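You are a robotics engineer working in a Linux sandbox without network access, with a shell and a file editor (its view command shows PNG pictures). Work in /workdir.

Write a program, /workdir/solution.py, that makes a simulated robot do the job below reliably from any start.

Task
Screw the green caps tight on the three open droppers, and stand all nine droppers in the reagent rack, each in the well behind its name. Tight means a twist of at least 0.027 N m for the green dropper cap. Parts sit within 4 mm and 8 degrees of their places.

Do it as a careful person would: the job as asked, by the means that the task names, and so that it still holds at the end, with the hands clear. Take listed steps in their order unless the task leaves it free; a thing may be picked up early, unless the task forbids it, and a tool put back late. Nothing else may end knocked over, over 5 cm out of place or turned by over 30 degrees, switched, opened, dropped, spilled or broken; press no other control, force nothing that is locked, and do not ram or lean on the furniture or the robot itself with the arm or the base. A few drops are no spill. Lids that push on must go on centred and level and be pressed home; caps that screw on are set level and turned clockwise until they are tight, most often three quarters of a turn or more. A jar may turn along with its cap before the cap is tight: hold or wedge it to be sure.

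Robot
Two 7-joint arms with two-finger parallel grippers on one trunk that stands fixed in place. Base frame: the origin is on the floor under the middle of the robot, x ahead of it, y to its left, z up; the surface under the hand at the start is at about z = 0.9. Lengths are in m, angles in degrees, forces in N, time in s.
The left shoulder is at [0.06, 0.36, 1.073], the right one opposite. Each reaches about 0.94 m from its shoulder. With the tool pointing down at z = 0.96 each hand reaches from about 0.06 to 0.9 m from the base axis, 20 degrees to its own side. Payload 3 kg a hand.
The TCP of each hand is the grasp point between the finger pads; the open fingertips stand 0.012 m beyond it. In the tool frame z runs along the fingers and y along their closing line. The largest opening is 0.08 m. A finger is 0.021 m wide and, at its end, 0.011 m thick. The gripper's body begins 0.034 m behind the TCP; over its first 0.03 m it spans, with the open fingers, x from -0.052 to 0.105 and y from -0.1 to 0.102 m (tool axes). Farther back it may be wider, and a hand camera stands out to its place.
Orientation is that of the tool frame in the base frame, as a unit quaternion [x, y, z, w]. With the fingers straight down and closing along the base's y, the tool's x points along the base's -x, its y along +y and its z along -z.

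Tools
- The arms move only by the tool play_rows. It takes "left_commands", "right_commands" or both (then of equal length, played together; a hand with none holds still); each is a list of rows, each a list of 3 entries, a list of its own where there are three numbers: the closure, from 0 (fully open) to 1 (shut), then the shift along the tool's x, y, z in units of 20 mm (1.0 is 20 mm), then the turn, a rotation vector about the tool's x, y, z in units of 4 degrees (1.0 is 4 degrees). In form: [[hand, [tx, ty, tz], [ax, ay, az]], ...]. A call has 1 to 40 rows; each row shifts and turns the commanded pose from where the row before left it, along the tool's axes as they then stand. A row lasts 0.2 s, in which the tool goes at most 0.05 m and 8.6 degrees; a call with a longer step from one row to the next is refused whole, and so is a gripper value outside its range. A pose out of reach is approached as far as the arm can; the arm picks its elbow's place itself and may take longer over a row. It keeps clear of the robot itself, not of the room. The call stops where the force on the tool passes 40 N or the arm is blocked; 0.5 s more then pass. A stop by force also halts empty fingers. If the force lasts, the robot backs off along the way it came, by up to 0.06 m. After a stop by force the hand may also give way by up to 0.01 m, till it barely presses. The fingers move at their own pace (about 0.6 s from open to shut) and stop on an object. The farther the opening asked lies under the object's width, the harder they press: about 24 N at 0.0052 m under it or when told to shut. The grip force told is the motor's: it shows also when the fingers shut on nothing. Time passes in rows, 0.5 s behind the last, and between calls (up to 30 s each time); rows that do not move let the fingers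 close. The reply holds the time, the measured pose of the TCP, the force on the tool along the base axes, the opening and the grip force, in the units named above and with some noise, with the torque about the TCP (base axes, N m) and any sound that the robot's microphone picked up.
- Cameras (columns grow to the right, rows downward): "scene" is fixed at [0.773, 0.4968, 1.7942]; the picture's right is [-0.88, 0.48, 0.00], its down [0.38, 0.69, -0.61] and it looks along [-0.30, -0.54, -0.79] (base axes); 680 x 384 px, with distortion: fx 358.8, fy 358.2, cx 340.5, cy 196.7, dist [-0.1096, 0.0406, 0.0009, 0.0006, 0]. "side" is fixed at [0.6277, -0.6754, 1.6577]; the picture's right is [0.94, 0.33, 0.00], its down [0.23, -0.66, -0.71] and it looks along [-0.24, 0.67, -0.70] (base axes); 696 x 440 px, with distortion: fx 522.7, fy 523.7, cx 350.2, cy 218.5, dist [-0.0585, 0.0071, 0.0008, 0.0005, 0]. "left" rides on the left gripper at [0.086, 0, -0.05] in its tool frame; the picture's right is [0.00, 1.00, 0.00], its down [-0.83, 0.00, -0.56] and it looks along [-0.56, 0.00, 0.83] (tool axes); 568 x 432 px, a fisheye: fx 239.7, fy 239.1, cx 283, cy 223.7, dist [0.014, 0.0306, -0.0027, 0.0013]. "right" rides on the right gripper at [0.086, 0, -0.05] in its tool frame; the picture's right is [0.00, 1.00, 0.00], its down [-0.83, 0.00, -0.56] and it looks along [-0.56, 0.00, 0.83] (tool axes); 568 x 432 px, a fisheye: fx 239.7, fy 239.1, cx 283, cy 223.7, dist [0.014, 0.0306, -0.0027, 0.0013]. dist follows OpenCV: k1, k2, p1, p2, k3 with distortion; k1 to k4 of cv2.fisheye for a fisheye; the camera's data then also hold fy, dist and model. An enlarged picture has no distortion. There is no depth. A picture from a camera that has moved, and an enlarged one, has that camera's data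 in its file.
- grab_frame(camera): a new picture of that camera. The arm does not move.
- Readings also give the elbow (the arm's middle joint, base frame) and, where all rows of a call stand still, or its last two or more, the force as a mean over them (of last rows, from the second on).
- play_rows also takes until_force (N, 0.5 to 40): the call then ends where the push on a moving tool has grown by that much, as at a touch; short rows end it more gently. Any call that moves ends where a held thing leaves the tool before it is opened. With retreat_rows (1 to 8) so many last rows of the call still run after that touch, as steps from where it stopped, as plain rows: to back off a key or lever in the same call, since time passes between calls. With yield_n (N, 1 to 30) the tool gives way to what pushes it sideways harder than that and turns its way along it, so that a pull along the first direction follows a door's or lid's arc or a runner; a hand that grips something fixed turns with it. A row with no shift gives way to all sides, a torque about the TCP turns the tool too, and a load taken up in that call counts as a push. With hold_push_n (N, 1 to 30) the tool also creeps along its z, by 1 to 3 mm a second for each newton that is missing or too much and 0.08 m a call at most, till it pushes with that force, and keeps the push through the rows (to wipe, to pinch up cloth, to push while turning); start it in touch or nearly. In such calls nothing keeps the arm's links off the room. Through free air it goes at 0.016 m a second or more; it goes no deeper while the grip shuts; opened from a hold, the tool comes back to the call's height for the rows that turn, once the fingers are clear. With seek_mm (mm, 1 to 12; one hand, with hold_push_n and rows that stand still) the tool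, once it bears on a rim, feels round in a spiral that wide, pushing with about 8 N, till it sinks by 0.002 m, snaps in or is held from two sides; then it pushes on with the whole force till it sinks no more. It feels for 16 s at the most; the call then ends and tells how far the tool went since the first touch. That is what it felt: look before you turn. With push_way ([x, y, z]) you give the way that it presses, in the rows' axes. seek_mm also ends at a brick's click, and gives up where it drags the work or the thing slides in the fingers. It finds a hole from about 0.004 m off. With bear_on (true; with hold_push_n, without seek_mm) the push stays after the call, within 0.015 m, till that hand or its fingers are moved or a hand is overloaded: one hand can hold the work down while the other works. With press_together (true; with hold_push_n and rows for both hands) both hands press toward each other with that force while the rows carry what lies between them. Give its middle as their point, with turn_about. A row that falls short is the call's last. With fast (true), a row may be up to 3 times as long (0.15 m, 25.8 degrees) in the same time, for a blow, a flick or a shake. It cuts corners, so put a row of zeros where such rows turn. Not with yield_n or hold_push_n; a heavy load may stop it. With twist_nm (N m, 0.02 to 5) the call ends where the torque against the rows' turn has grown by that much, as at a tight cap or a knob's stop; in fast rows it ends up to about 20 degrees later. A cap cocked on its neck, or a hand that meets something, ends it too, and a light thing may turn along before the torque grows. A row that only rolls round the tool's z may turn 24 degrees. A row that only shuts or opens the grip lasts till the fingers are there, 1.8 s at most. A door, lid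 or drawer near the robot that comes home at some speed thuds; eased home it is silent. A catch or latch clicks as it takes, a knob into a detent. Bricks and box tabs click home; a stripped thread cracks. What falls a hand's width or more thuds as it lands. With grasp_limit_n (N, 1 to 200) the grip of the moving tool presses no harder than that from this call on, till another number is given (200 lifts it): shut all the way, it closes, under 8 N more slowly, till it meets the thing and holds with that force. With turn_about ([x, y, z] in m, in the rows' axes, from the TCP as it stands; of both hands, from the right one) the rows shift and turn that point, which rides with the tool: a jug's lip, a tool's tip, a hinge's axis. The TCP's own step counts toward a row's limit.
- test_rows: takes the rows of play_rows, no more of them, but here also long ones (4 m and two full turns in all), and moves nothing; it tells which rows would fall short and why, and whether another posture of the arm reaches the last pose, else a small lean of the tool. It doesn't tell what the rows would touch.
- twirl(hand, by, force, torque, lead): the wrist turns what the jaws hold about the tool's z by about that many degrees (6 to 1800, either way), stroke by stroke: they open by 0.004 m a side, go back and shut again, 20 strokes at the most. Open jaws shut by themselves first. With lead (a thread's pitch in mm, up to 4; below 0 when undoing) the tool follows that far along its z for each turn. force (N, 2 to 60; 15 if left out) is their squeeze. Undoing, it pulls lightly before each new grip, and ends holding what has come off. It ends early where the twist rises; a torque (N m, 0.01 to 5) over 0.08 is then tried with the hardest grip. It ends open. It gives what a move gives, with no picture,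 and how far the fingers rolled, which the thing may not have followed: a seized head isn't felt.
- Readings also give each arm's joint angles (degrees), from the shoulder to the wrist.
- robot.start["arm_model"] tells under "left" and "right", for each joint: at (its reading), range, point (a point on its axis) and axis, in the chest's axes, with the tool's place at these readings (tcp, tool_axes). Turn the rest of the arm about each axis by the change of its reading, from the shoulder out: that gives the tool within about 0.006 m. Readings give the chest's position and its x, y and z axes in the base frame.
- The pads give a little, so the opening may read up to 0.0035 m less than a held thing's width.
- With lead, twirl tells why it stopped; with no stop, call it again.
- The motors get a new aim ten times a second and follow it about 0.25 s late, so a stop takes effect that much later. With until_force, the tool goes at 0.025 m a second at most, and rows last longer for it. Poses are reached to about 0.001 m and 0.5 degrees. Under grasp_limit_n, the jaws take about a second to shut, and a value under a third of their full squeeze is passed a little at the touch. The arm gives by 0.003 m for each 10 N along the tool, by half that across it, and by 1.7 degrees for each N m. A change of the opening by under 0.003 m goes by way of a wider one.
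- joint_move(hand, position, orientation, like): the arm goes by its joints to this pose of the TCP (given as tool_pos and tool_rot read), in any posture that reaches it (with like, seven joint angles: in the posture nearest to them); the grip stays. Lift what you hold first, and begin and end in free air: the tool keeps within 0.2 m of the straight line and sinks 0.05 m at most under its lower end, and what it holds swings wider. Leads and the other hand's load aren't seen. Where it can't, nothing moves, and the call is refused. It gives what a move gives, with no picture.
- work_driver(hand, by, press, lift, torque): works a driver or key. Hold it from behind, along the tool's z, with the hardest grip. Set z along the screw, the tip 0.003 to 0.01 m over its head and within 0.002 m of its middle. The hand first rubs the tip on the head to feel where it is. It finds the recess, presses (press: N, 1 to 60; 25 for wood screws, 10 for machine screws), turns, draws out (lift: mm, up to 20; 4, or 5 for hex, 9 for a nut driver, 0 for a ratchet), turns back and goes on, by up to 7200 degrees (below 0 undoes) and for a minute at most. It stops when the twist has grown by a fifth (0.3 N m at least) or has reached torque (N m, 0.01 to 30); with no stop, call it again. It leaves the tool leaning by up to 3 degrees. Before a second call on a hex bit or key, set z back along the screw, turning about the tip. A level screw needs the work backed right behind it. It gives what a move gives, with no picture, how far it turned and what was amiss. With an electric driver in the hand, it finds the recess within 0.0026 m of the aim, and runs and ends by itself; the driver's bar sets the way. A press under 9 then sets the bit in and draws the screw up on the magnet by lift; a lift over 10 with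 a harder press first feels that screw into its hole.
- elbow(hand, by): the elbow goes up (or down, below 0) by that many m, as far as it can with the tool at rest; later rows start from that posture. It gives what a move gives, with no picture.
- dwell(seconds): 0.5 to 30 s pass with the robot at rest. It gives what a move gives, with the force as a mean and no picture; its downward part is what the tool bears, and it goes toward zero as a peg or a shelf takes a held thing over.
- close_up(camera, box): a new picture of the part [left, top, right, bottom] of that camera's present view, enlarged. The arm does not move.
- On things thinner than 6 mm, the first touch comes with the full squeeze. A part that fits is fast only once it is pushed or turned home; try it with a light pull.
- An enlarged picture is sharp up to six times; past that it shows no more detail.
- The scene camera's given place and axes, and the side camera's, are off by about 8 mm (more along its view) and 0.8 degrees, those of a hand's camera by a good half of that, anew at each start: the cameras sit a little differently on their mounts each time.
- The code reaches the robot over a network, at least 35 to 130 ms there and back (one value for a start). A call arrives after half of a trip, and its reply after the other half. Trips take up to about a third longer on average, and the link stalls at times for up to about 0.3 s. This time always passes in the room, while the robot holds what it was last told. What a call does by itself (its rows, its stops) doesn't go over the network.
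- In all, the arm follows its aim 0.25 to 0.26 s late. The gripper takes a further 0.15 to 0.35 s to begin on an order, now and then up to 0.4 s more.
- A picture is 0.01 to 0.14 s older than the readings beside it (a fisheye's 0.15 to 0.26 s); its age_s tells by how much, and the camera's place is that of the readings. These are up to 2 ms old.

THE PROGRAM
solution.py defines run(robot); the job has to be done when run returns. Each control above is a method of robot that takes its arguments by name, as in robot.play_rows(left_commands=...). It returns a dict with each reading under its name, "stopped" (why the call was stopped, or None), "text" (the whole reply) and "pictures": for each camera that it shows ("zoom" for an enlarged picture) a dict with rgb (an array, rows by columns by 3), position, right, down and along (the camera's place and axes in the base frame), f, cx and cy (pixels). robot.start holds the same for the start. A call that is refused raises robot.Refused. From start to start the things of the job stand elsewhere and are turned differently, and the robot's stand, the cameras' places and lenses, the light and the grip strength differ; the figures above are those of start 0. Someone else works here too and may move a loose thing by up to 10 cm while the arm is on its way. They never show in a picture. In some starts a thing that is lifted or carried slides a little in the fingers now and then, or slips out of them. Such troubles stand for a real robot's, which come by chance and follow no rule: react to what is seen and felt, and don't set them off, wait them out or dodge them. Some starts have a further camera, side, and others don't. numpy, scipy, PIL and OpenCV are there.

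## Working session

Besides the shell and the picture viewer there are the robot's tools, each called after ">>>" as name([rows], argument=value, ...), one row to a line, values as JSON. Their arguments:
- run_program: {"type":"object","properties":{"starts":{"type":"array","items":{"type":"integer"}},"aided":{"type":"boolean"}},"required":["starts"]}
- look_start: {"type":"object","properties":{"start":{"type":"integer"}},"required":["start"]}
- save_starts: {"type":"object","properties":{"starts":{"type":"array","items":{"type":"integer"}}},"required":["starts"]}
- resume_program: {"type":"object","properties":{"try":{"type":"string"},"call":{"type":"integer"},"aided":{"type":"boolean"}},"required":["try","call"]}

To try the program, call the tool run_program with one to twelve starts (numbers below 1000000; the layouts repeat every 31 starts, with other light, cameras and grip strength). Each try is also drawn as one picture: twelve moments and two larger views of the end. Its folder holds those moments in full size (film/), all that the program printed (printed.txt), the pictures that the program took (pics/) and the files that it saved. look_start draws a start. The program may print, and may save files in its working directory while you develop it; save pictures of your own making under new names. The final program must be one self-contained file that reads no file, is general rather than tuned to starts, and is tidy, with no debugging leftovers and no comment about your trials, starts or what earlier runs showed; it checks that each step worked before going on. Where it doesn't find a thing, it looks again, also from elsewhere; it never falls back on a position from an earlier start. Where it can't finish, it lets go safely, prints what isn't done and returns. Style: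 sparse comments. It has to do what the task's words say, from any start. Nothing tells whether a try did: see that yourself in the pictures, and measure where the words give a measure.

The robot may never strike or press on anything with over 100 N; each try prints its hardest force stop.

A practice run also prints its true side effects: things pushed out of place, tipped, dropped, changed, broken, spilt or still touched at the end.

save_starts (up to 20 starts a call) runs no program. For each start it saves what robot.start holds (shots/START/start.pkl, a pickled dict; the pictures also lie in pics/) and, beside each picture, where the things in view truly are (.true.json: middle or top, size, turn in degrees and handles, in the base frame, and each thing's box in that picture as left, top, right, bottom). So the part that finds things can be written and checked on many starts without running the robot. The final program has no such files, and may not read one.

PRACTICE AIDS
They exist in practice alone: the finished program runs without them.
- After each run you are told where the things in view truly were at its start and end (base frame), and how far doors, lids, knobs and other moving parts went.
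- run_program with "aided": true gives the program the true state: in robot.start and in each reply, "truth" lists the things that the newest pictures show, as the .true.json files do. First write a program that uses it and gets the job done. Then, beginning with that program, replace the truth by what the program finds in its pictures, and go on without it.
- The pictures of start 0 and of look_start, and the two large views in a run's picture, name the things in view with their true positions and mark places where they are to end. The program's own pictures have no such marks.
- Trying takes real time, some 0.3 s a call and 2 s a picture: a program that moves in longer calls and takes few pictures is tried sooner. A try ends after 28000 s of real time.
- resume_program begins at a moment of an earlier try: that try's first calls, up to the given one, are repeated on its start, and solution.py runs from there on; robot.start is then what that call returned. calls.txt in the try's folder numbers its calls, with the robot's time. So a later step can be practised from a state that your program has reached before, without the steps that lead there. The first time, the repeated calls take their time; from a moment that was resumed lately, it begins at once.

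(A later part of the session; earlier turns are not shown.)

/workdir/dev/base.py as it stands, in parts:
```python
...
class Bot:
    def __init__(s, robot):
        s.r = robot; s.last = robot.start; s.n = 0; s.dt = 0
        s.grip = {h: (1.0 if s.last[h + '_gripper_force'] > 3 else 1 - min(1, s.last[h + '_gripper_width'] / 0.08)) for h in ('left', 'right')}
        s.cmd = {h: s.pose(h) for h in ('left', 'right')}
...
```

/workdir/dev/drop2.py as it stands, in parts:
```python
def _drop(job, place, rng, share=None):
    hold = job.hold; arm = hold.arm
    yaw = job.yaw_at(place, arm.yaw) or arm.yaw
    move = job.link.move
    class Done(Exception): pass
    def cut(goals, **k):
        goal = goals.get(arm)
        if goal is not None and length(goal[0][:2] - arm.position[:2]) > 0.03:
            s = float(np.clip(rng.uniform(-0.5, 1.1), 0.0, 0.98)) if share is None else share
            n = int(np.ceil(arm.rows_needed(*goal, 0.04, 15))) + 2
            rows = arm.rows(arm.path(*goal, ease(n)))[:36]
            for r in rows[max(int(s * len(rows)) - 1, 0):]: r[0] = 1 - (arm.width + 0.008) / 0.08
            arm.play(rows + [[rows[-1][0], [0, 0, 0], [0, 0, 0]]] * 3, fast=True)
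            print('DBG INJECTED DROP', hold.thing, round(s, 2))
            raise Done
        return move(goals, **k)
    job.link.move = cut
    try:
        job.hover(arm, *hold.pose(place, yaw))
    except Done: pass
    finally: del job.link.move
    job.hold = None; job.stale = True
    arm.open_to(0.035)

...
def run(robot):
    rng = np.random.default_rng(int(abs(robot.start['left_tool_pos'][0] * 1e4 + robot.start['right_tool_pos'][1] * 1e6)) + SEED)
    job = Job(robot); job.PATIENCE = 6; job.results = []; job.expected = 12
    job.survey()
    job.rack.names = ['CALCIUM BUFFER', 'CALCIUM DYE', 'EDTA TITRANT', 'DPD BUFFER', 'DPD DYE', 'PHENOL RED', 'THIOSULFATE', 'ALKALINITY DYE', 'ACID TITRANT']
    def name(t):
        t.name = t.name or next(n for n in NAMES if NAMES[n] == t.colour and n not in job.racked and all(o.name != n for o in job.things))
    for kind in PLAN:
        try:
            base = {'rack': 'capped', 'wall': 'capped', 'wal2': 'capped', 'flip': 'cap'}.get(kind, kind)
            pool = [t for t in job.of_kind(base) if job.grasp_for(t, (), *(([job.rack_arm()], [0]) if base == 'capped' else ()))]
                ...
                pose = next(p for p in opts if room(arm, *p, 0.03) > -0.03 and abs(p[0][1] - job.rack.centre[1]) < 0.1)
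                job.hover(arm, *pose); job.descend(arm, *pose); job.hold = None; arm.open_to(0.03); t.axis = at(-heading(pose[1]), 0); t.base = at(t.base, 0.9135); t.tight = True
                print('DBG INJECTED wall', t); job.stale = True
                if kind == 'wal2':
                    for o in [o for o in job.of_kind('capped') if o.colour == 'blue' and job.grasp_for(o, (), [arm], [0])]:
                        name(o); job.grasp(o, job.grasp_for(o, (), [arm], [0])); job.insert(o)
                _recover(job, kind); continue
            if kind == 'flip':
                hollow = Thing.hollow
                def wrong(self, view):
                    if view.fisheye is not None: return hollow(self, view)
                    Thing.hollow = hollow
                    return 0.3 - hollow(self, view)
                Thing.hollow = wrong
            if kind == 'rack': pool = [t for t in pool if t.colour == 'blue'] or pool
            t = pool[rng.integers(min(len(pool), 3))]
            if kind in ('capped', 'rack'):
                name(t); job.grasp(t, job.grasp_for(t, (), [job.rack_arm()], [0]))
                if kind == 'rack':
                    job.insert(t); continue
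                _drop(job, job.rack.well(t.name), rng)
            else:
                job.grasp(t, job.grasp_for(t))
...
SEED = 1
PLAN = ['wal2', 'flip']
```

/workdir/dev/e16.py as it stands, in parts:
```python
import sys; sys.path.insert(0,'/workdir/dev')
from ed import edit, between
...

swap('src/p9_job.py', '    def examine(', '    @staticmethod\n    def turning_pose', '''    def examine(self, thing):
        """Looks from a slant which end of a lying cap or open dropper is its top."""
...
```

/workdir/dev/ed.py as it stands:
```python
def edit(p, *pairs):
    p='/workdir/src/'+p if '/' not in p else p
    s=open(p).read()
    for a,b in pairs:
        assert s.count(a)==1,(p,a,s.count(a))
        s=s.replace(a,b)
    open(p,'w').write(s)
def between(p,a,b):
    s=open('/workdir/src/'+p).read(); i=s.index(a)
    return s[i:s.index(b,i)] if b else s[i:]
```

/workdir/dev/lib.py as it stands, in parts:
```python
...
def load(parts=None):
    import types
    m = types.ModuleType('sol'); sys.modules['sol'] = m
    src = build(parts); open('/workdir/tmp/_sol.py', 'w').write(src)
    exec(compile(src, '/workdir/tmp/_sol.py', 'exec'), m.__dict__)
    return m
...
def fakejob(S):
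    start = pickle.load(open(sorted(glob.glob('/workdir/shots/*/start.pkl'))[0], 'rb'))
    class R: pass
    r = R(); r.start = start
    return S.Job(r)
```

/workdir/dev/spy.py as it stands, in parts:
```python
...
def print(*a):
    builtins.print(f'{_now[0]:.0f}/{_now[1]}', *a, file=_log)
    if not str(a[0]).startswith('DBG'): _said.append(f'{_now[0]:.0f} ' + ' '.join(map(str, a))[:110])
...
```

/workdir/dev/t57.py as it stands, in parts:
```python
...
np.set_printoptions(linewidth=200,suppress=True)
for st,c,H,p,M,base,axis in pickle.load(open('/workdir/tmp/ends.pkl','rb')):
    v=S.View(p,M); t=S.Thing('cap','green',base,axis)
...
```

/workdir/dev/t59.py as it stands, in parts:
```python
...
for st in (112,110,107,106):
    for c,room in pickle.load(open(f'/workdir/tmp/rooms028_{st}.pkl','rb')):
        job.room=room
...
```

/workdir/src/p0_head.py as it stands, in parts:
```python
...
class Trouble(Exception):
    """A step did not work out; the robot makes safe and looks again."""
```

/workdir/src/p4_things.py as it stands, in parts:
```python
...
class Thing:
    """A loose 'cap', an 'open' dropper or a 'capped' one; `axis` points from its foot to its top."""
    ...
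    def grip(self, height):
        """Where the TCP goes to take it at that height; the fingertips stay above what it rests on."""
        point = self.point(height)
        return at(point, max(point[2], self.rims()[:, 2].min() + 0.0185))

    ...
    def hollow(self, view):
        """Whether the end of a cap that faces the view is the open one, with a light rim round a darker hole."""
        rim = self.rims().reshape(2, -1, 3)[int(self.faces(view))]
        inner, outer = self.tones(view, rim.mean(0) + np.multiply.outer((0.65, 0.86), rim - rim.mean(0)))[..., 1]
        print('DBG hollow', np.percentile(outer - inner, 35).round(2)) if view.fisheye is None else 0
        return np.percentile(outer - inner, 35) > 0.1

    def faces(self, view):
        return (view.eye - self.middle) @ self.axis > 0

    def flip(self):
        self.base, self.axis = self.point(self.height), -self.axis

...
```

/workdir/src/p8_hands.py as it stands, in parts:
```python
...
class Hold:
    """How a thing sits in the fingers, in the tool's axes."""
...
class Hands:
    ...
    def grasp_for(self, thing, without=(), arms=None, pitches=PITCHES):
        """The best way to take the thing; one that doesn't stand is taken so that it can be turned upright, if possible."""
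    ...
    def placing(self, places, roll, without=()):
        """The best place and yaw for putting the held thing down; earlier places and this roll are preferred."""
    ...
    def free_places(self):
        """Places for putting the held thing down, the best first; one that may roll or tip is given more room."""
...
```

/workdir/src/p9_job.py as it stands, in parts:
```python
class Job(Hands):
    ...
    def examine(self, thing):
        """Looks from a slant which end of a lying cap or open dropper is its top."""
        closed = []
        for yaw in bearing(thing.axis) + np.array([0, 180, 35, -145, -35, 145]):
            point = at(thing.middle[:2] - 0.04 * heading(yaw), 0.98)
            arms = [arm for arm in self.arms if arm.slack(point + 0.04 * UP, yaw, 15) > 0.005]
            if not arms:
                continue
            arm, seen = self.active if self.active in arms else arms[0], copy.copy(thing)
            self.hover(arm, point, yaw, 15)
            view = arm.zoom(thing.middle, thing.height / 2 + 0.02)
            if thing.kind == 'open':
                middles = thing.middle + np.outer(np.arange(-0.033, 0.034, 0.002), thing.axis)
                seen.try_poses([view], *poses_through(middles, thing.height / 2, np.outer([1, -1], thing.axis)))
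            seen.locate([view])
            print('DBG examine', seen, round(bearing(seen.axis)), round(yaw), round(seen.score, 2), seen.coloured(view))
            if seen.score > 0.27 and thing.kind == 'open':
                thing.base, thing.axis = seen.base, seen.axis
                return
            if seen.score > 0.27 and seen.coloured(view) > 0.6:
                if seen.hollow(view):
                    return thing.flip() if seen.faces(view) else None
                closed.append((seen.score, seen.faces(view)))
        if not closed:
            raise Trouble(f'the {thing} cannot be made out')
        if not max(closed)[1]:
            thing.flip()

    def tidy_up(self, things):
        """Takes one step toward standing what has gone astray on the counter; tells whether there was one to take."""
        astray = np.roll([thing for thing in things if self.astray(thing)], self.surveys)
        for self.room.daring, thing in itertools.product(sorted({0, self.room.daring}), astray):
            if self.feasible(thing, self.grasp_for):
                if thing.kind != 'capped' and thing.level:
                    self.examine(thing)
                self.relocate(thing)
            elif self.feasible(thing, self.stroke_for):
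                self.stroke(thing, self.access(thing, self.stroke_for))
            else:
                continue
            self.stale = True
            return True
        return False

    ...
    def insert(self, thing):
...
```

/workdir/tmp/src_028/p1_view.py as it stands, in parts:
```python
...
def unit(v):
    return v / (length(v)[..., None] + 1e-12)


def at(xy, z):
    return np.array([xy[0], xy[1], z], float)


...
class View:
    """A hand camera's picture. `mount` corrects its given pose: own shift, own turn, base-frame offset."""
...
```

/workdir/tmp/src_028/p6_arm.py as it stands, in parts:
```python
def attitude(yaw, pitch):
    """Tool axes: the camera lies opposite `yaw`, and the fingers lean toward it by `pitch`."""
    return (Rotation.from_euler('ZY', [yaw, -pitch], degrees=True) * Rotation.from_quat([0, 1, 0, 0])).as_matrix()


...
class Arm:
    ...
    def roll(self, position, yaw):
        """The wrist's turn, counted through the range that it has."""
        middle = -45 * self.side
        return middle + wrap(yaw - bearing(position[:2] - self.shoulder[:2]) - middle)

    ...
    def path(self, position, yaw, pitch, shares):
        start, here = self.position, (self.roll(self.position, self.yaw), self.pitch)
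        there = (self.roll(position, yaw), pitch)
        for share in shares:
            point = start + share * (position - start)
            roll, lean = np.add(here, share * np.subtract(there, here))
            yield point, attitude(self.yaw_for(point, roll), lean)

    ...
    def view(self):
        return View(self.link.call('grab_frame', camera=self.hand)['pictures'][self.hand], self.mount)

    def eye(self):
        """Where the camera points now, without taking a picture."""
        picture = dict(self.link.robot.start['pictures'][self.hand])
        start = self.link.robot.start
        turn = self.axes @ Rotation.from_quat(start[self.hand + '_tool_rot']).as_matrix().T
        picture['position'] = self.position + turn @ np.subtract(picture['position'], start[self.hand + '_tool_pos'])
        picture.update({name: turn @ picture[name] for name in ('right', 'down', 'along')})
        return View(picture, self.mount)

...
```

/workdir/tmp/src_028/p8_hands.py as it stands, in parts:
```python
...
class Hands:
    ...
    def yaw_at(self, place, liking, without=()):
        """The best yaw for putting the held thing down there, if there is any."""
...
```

```bash
cd /workdir; cat > dev/e17.py <<'E'
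import sys; sys.path.insert(0,'/workdir/dev')
from ed import edit
edit('src/p9_job.py',
 ("""        for self.room.daring, thing in itertools.product(sorted({0, self.room.daring}), astray):
""","""        for daring, thing in itertools.product(sorted({0, self.room.daring}), astray):
            self.room.daring = daring
"""),
 ("""        closed = []
""","""        verdicts = []
"""),
 ("""                if seen.hollow(view):
                    return thing.flip() if seen.faces(view) else None
                closed.append((seen.score, seen.faces(view)))
        if not closed:
            raise Trouble(f'the {thing} cannot be made out')
        if not max(closed)[1]:
            thing.flip()
""","""                hollow = seen.hollow(view)
                verdicts.append((hollow, seen.score, hollow == seen.faces(view)))
                if hollow:
                    break
        if not verdicts:
            raise Trouble(f'the {thing} cannot be made out')
        *_, reversed_ = max(verdicts)
        if reversed_:
            thing.flip()
"""))
edit('dev/drop2.py',
 ("    yaw = job.yaw_at(place, arm.yaw) or arm.yaw\n", """    try: yaw = job.placing([place], arm.roll(arm.position, arm.yaw))[1]
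    except Trouble: yaw = arm.yaw
"""),
 ("""                hollow = Thing.hollow
                def wrong(self, view):
                    if view.fisheye is not None: return hollow(self, view)
                    Thing.hollow = hollow
                    return 0.3 - hollow(self, view)
                Thing.hollow = wrong
""","""                def wrong(thing):
                    del job.examine
                    job.examine(thing); thing.flip(); print('DBG INJECTED flip')
                job.examine = wrong
"""),
 ("job.PATIENCE = 6;", "job.PATIENCE = 16;"),
 ("PLAN = ['wal2', 'flip']", "PLAN = ['cap', 'cap', 'flip']"),
 ("rng.uniform(-0.5, 1.1)", "rng.uniform(-0.7, 1.1)"))
E
python3 dev/e17.py; cat > dev/t63.py <<'E'
import sys; sys.path.insert(0,'/workdir/dev')
from lib import *
S=load(); P=print; S.print=lambda *a:None
job=fakejob(S); S.Arm.reaches=lambda *a:True
def put(arm,pos,yaw,pitch,w):
    r=dict(job.link.reading); r[arm.hand+'_tool_pos']=pos; r[arm.hand+'_tool_rot']=S.Rotation.from_matrix(S.attitude(yaw,pitch)).as_quat(); r[arm.hand+'_gripper_width']=w; job.link.reading=r
for st,ks in ((112,(1,2,5,6)),(110,(1,3)),(107,(1,2)),(106,(6,))):
    R=pickle.load(open(f'/workdir/tmp/rooms028_{st}.pkl','rb'))
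    for k in ks:
        c,room=R[k]; job.room=room; room.daring=4*(st==106)
        t=next(t for t in room.things if t.kind=='cap' and not t.standing); base,axis=t.base,t.axis
        for f in range(1 if t.plumb else 2):
            t.base,t.axis=base,axis
            if f: t.flip()
            out=[]
            for n in range(4):
                p=job.grasp_for(t)
                if not p: out.append('none'); break
                yaw=p.yaw-p.skew; put(p.arm,t.grip(p.height),yaw,p.pitch,0.02); job.hold=h=S.Hold(p.arm,t)
                t0=time.process_time(); pl,y=job.placing(job.free_places(),p.arm.roll(p.arm.position,p.arm.yaw))
                out.append(f'{p.arm.hand[0]} {p.pitch}>{h.pitch:.0f} tilt {h.tilt:.0f} at {pl[:2].round(2)} yaw {y:.0f} ({time.process_time()-t0:.1f}s)')
                if h.tilt<45: break
                t.axis=S.unit(S.at(S.attitude(y,h.pitch)@h.axis,0)); t.base=pl+0.0106*S.UP-0.0135*t.axis
            P(st,c,f,' ; '.join(out))
for st,c,H,p,M,base,axis in pickle.load(open('/workdir/tmp/ends.pkl','rb')):
    t=S.Thing('cap','green',base,axis); S.print=lambda *a:P('H' if H else 'C',a[1],end=' '); t.hollow(S.View(p,M))
E
export MALLOC_TRIM_THRESHOLD_=2000000000 MALLOC_MMAP_THRESHOLD_=2000000000; python3 dev/t63.py
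```

```text
112 64 0 l 0>0 tilt 90 at [0.47 0.24] yaw 30 (3.2s) ; l -50>30 tilt 10 at [0.47 0.03] yaw 22 (2.6s)
112 64 1 l 15>-50 tilt 25 at [0.47 0.24] yaw 15 (2.9s)
112 117 0 l 20>-50 tilt 20 at [0.47 0.03] yaw -128 (2.1s)
112 117 1 l 0>0 tilt 90 at [0.48 0.24] yaw 30 (3.1s) ; l -50>30 tilt 10 at [0.47 0.03] yaw 30 (1.6s)
112 277 0 l -50>30 tilt 100 at [0.44 0.26] yaw 68 (2.6s) ; l -50>30 tilt 10 at [0.47 0.04] yaw 30 (2.4s)
112 326 0 r 30>30 tilt 90 at [0.44 0.26] yaw 68 (2.0s) ; l -50>30 tilt 10 at [0.47 0.03] yaw 30 (1.8s)
112 326 1 r 30>-50 tilt 10 at [0.48 0.24] yaw 142 (2.1s)
110 130 0 l 25>-50 tilt 15 at [0.42 0.01] yaw -112 (1.8s)
110 130 1 l 0>0 tilt 90 at [0.42 0.01] yaw 15 (4.5s) ; r 30>-50 tilt 10 at [0.42 0.01] yaw 142 (1.8s)
110 238 0 l -50>30 tilt 100 at [ 0.41 -0.  ] yaw -135 (2.3s) ; l -45>30 tilt 15 at [0.44 0.01] yaw -68 (1.5s)
107 229 0 l -50>30 tilt 100 at [0.51 0.19] yaw -142 (1.5s) ; l -35>-35 tilt 90 at [0.51 0.19] yaw 38 (2.3s) ; l -35>-35 tilt 90 at [0.51 0.19] yaw 38 (2.3s) ; l -35>-35 tilt 90 at [0.51 0.19] yaw 38 (2.3s)
107 286 0 l -50>30 tilt 10 at [0.51 0.19] yaw -165 (1.3s)
107 286 1 l -45>-45 tilt 90 at [0.51 0.19] yaw 38 (1.6s) ; l -35>-35 tilt 90 at [0.51 0.19] yaw 38 (1.7s) ; l -35>-35 tilt 90 at [0.51 0.19] yaw 38 (1.9s) ; l -35>-35 tilt 90 at [0.51 0.19] yaw 38 (2.1s)
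106 378 0 l 30>-50 tilt 10 at [0.51 0.21] yaw -22 (3.6s)
106 378 1 l 30>30 tilt 90 at [0.51 0.21] yaw -120 (3.7s) ; l -35>-35 tilt 90 at [0.51 0.21] yaw 45 (3.7s) ; r 15>-50 tilt 25 at [0.51 0.07] yaw -8 (3.3s)
H 0.28 H 0.27 H 0.17 H 0.14 H 0.21 H 0.2 H 0.22 H 0.23 H 0.24 H 0.13 H 0.15 C -0.01 C 0.01 C -0.01 C 0.0 C -0.01 C -0.0 H 0.46 H 0.39 H 0.45 H 0.42 H 0.42 C 0.01 C -0.01 C -0.02 C -0.01 C -0.02 C -0.01 C -0.01 H 0.27 H 0.25 H 0.26 C 0.01 C 0.0 C 0.0 C 0.0 C 0.01 C -0.04 H 0.19 H 0.16 H 0.23 C -0.03 C -0.02 C -0.02 
```

```bash
cd /workdir; ls; ls src dev; wc -l src/* solution.py
```

```text
dev
pics
runs
shots
solution.py
src
start0
tmp
dev:
base.py
cache.py
cache2.py
cache3.py
cache4.py
cache5.py
drop.py
drop2.py
e1.py
e10.py
e11.py
e12.py
e13.py
e14.py
e15.py
e16.py
e17.py
e2.py
e3.py
e4.py
e5.py
e6.py
e7.py
ed.py
held.py
lg.sh
lib.py
mk.py
mont.py
rec.sh
samp.py
sheet.py
spy.py
t1.py
t10.py
t11.py
t12.py
t13.py
t14.py
t15.py
t16.py
t2.py
t20.py
t21.py
t22.py
t23.py
t24.py
t25.py
t26.py
t3.py
t30.py
t31.py
t32.py
t33.py
t34.py
t35.py
t4.py
t40.py
t41.py
t42.py
t43.py
t44.py
t45.py
t4a.py
t5.py
t50.py
t51.py
t52.py
t53.py
t54.py
t55.py
t56.py
t57.py
t58.py
t59.py
t6.py
t60.py
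t61.py
t62.py
t63.py
t7.py
t8.py
t9.py
tr.py

src:
p0_head.py
p1_view.py
p2_calib.py
p3_fit.py
p4_things.py
p5_survey.py
p6_arm.py
p7_room.py
p8_hands.py
p9_job.py
    19 src/p0_head.py
   108 src/p1_view.py
    71 src/p2_calib.py
    67 src/p3_fit.py
   251 src/p4_things.py
   282 src/p5_survey.py
   215 src/p6_arm.py
    67 src/p7_room.py
   342 src/p8_hands.py
   344 src/p9_job.py
  1709 solution.py
  3475 total
```

```bash
cd /workdir; cat src/p9*
```

```text
class Job(Hands):
    PATIENCE, TWIST = 26, 0.04

    def __init__(self, robot):
        super().__init__(robot)
        self.rack, self.things, self.racked = None, [], {}
        self.free = np.zeros(CELLS.shape[:2], bool)
        self.surveys, self.idle, self.stale, self.all_tight = 0, 0, True, False

    def survey(self):
        self.surveys += 1
        survey = self.look_around(self.surveys - 1)
        rack = survey.rack()
        if rack is None:
            raise Trouble('the rack is not to be seen')
        self.rack, rack.names = rack, self.rack and self.rack.names
        self.follow_rack()
        self.racked = {name: thing for name, thing in self.racked.items() if survey.shows_racked(thing)}
        for thing in self.racked.values():
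            survey.explain(thing)
        known, self.things = self.things, survey.things(rack, list(self.racked.values()), self.free)
        for thing in self.things:
            thing.tight = thing.kind == 'capped' and (thing.colour != 'green' or self.all_tight)
            for old in known:
                if (old.kind, old.colour) == (thing.kind, thing.colour) and length(old.middle - thing.middle) < 0.005:
                    thing.name, thing.tight = old.name, old.tight or thing.tight
        self.room = Room(survey, rack, self.things + list(self.racked.values()))
        self.room.daring = max(self.idle // 2 - 2, 0)
        self.free |= self.room.clear | rack.covers(CELLS, 0.04)
        self.stale = False

    def follow_rack(self):
        for name, thing in self.racked.items():
            thing.base = at(self.rack.well(name), Rack.FLOOR)

    def of_kind(self, kind):
        """The things of a kind that stand on the counter, the nearest first."""
        return sorted((thing for thing in self.things if thing.kind == kind and not self.astray(thing)),
                      key=lambda thing: thing.base[0])

    def astray(self, thing):
        return not thing.standing or self.rack.covers(thing.base[:2], 0)

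    def blocker(self, thing, way_for):
        """A standing thing that keeps the hands from this one."""
        others = sorted((other for other in self.room.things if other is not thing and other.standing),
                        key=lambda other: other.distance(thing.middle[:2]) - other.height)[:6]
        if others and way_for(thing, others):
            return next(other for count, other in enumerate(others, 1) if way_for(thing, others[:count]))

    def feasible(self, thing, way_for):
        return bool(way_for(thing) or self.blocker(thing, way_for))

    def access(self, thing, way_for, depth=3):
        """The pose that `way_for` finds for the thing, once what stands in its way has been moved off."""
        for _ in range(7):
            pose = way_for(thing)
            other = depth and not pose and self.blocker(thing, way_for)
            if not other:
                break
            self.relocate(other, depth - 1)
        if not pose:
            raise Trouble(f'no hand gets at the {thing}')
        return pose

    def relocate(self, thing, depth=3):
        self.grasp(thing, self.access(thing, self.grasp_for, depth))
        if thing not in self.things:
            self.things.append(self.racked.pop(thing.name))
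        self.set_down()

    def examine(self, thing):
        """Looks from a slant which end of a lying cap or open dropper is its top."""
        verdicts = []
        for yaw in bearing(thing.axis) + np.array([0, 180, 35, -145, -35, 145]):
            point = at(thing.middle[:2] - 0.04 * heading(yaw), 0.98)
            arms = [arm for arm in self.arms if arm.slack(point + 0.04 * UP, yaw, 15) > 0.005]
            if not arms:
                continue
            arm, seen = self.active if self.active in arms else arms[0], copy.copy(thing)
            self.hover(arm, point, yaw, 15)
            view = arm.zoom(thing.middle, thing.height / 2 + 0.02)
            if thing.kind == 'open':
                middles = thing.middle + np.outer(np.arange(-0.033, 0.034, 0.002), thing.axis)
                seen.try_poses([view], *poses_through(middles, thing.height / 2, np.outer([1, -1], thing.axis)))
            seen.locate([view])
            print('DBG examine', seen, round(bearing(seen.axis)), round(yaw), round(seen.score, 2), seen.coloured(view))
            if seen.score > 0.27 and thing.kind == 'open':
                thing.base, thing.axis = seen.base, seen.axis
                return
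            if seen.score > 0.27 and seen.coloured(view) > 0.6:
                hollow = seen.hollow(view)
                verdicts.append((hollow, seen.score, hollow == seen.faces(view)))
                if hollow:
                    break
        if not verdicts:
            raise Trouble(f'the {thing} cannot be made out')
        *_, reversed_ = max(verdicts)
        if reversed_:
            thing.flip()

    def tidy_up(self, things):
        """Takes one step toward standing what has gone astray on the counter; tells whether there was one to take."""
        astray = np.roll([thing for thing in things if self.astray(thing)], self.surveys)
        for daring, thing in itertools.product(sorted({0, self.room.daring}), astray):
            self.room.daring = daring
            if self.feasible(thing, self.grasp_for):
                if thing.kind != 'capped' and thing.level:
                    self.examine(thing)
                self.relocate(thing)
            elif self.feasible(thing, self.stroke_for):
                self.stroke(thing, self.access(thing, self.stroke_for))
            else:
                continue
            self.stale = True
            return True
        return False

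    @staticmethod
    def turning_pose(arm, bottle, roll=145):
        """The hand straight above; as given, the whole range of the wrist is left for turning clockwise."""
        return Pose(arm, arm.yaw_for(bottle.base, roll - 45 * arm.side), 0.0, 0.075)

    def seat(self, bottle):
        """Sets the held cap on the bottle's neck; one that lands on the neck's rim is lifted and set anew."""
        arm = self.hold.arm
        yaw = self.turning_pose(arm, bottle, 90).yaw
        for _ in range(3):
            views = []
            for turn in (-90, 0):
                self.hover(arm, bottle.point(0.12), yaw + turn)
                views.append(self.inspect(arm, bottle, views))
            _, aim = self.placing([bottle.point(RIM_HEIGHT)], arm.roll(bottle.base, yaw), [bottle])
            self.bring(bottle.point(0.097), aim)
            for miss in (0, 0.0008, -0.0008):
                self.descend(arm, *self.hold.pose(bottle.point(0.0715) + at(miss * heading(aim), 0), aim), 0.0003)
                before = self.hold.now().base - bottle.base  # DBG
                touched = arm.lower(arm.position[2] - 0.016, 0.001, 3.0)
                rim = self.hold.now().base - bottle.base
                print('DBG seat', touched, (before * 1000).round(1), (rim * 1000).round(1), arm.read('wrist_force'), round(self.hold.pitch))
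                if touched and rim[2] < 0.0648:
                    return
                arm.shift(UP * (0.0715 - rim[2]))
        raise Trouble(f'the cap does not go onto the {bottle}')

    def twist(self, degrees, push):
        """Turns the cap, clockwise if above 0, while pressing the bottle down; tells how far, and whether it got tight."""
        arm = self.hold.arm
        start = arm.roll(arm.position, arm.yaw)
        rows = [arm.row()] * 4 + [arm.row(turn=(0, 0, 4 * np.sign(degrees)))] * min(int(abs(degrees) / 4), 36)
        limit = {'twist_nm': self.TWIST} if degrees > 0 else {}
        stopped = arm.play(rows, hold_push_n=push, turn_about=[*self.hold.base[:2], 0.0], **limit)['stopped']
        turned = start - arm.roll(arm.position, arm.yaw)
        print('DBG twist', round(turned), stopped and stopped[:60], arm.position.round(4), arm.read('wrist_force'), arm.read('wrist_torque'), round(arm.width, 4))
        if stopped and 'torque' not in stopped:
            raise Trouble(f'the turning was stopped: {stopped}')
        return turned, bool(stopped)

    def tighten(self, arm, bottle):
        """Turns the cap till it has stopped the hand twice running, and checks that it sits down on the bottle."""
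        bottle.shape = BODY + cap_shape(RIM_HEIGHT)[:1]
        total, stops = 0, 0
        while total < 1100 and stops < 2:
            if not self.hold:
                self.grasp(bottle, self.turning_pose(arm, bottle))
            left = arm.roll(arm.position, arm.yaw) + 45 * arm.side + 148
            turned, stopped = self.twist(left, 13 if total < 500 else 20)
            total += max(turned, 10)
            stops = (stops if turned < 25 else 0) + 1 if stopped else 0
            if left - turned < 40 or stops == 2 or total >= 1100:
                self.release()
        self.hover(arm, bottle.point(0.104), arm.yaw)
        view = self.inspect(arm, bottle)
        bottle.become('capped')
        body = fit([view], BODY + [('ring', 0.013, 0.0015)], bottle.base, UP, [(0.003, 0, 0), (0, 0.003, 0)])[0]
        gap = fit([view], cap_shape(RIM_HEIGHT), body, UP, [0.005 * UP, 0.001 * arm.axes[:, 1]])[0][2] - body[2]
        print('DBG tight', round(total), stops, round(gap * 1000, 1))
        if stops == 2 and gap > 0.0016:
            self.grasp(bottle, self.turning_pose(arm, bottle, 0))
            self.twist(-140, 13)
            self.release()
        if stops < 2 or gap > 0.0016:
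            raise Trouble(f'the cap of the {bottle} is not tight')
        bottle.tight = True
        self.all_tight = not self.untight()

    def take_cap(self, caps):
        options = {self.grasp_for(cap): cap for cap in caps}
        pose = best(pose for pose in options if pose)
        cap = options[pose] if pose else caps[self.surveys % len(caps)]
        self.grasp(cap, pose or self.access(cap, self.grasp_for))
        return cap

    def untight(self):
        droppers = self.things + list(self.racked.values())
        return 0 if self.all_tight else 3 - sum(thing.tight and thing.colour == 'green' for thing in droppers)

    def cap_next(self):
        if self.tidy_up([thing for thing in self.things if thing.colour == 'green']):
            return
        caps = self.of_kind('cap')
        bottles = [thing for thing in self.of_kind('capped') if not thing.tight] + self.of_kind('open') * bool(caps)
        if not bottles:
            raise Trouble('a green cap or its dropper is not to be seen or got at')
        bottle = bottles[0]
        if not self.fit_for_turning(bottle, 0.05)[cell_of(bottle.base)]:
            self.relocate(bottle)
        if bottle.kind == 'open':
            cap = self.take_cap(caps)
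            self.seat(bottle)
            self.release()
            self.things.remove(cap)
            self.room.things.remove(cap)
            bottle.become('capped')
        self.tighten(self.active or self.arms[0], bottle)

    def rack_arm(self):
        return min(self.arms, key=lambda arm: length(arm.shoulder[:2] - self.rack.centre))

    def read_rack(self):
        rack, arm = self.rack, self.rack_arm()
        spot = np.array([0.05, 0]) + 0.02 * np.sin(self.surveys - 1) * heading(137 * self.surveys)
        self.hover(arm, rack.points(spot) + 0.16 * UP, rack.angle)
        scores = np.array([rack.read(arm.zoom(rack.points(well + Rack.LABEL), 0.033), index)
                           for index, well in enumerate(Rack.WELLS)])
        wells, names = linear_sum_assignment(-scores)
        print('DBG rack', names, scores[wells, names].round(2), np.sort(scores)[:, -2].round(2))
        if scores[wells, names].min() < 0.4:
            raise Trouble('the names on the rack cannot be read')
        rack.names = [list(NAMES)[index] for index in names]

    def identify(self, thing):
        """Reads the dropper's name, going round it as far as needed."""
        alike = [name for name in NAMES if NAMES[name] == thing.colour]
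        names = [name for name in alike if name not in self.racked and all(other.name != name for other in self.things)]
        if len(names) == 1 and not thing.name:
            thing.name = names[0]
        views, tried = [], []
        while not thing.name and len(views) < 5:
            options = []
            for side in thing.side + np.arange(-180, 180, 10):
                point, apart = at(thing.base[:2] + 0.025 * heading(side), 1.025), abs(wrap(side - np.array(tried)))
                repeats = np.maximum(90 - 3 * apart, 0) + 60 * (apart < 60) * (len(views) > 1)
                cost = abs(wrap(side - thing.side)) + repeats.sum()
                options += [(cost + 25 * (arm is not self.rack_arm()), arm, point, side) for arm in self.arms
                            if arm.slack(point + 0.02 * UP, side + 180) > 0.004]
            if not options:
                return
            _, arm, point, side = min(options, key=lambda option: option[0])
            self.hover(arm, point, side + 180)
            views.append(self.inspect(arm, thing))
            tried.append(side)
            name = thing.read(views[-1], alike)
            thing.name = name if name in names else None
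            side, band = thing.label_side(views)
            print('DBG side', round(thing.side), round(tried[-1]), side, round(band, 3))
            thing.side = side if band > 0.03 else thing.side + 120

    def insert(self, thing):
        arm, rack = self.hold.arm, self.rack
        _, yaw = self.placing([at(rack.well(thing.name), Rack.FLOOR)], arm.roll(rack.well(thing.name), rack.angle))
        self.bring(rack.well(thing.name), yaw)
        before = rack.well(thing.name)  # DBG
        score = rack.register([arm.view()], 0.0007, 0.007, np.arange(-2, 2.1, 0.5))
        print('DBG register', round(score, 2), ((rack.well(thing.name) - before) * 1000).round(1), round(yaw - rack.angle))
        if score < 0.3:
            raise Trouble('the rack is not where it was')
        self.follow_rack()
        self.descend(arm, *self.hold.pose(rack.well(thing.name) + 0.006 * UP, yaw), 0.0006)
        touched = arm.lower(arm.position[2] - 0.04, 0.002, 5.0)
        print('DBG insert', touched, ((self.hold.now().base - at(rack.well(thing.name), TABLE)) * 1000).round(1), arm.read('wrist_force'))
        if self.hold.now().base[2] > Rack.FLOOR + 0.012:
            self.inspect_held()
        if self.hold.now().base[2] > Rack.FLOOR + 0.012:
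            arm.play([arm.row()] * 3, hold_push_n=4, seek_mm=3)
            print('DBG seek', ((self.hold.now().base - at(rack.well(thing.name), TABLE)) * 1000).round(1), arm.read('wrist_force'))
        if not touched or self.hold.now().base[2] > Rack.FLOOR + 0.012:
            raise Trouble(f'the {thing} does not go into its well')
        self.release()
        self.things.remove(thing)
        self.racked[thing.name] = thing
        self.follow_rack()

    def unracked(self):
        return len(NAMES) - len(self.racked)

    def rack_next(self):
        if not self.rack.names:
            self.read_rack()
        if self.tidy_up([thing for thing in self.things if thing.tight]):
            return
        droppers = [thing for thing in self.of_kind('capped') if thing.tight]
        if not droppers:
            raise Trouble('no further dropper is to be seen or got at')
        thing = droppers[max(self.idle // 2 - 1, 0) % len(droppers)]
        for moved in (False, True):
            if moved:
                self.relocate(thing)
            if self.grasp_for(thing, (), [self.rack_arm()], [0]):
                self.identify(thing)
                pose = thing.name and self.grasp_for(thing, (), [self.rack_arm()], [0])
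                if pose:
                    self.grasp(thing, pose)
                    self.insert(thing)
                    self.stale = not self.unracked()
                    return
        raise Trouble(f'the {thing} cannot be told or taken')

    def pursue(self, step, missing):
        """Repeats the step till nothing is missing or it gets no further; looks round anew whenever in doubt."""
        self.idle, least = 0, np.inf
        while self.idle < self.PATIENCE:
            try:
                if self.stale:
                    self.idle += 1
                    self.survey()
                if not missing():
                    return
                if missing() < least:
                    self.idle, least = 0, missing()
                step()
            except Trouble as trouble:
                print(f'Looking again: {trouble}.')
                self.idle += 1
                self.stale = True
                self.make_safe()


def run(robot):
    job = Job(robot)
    try:
        job.pursue(job.cap_next, job.untight)
        job.pursue(job.rack_next, job.unracked)
        job.park()
    except Trouble as trouble:
        print(f'Giving up: {trouble}.')
    if job.untight():
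        print(f'Not done: {job.untight()} of the three green caps not screwed tight.')
    if job.unracked():
        print('Not in the rack:', ', '.join(name for name in NAMES if name not in job.racked))
    if not (job.untight() or job.unracked()):
        print('The three green caps are tight, and all nine droppers stand in their wells.')
```

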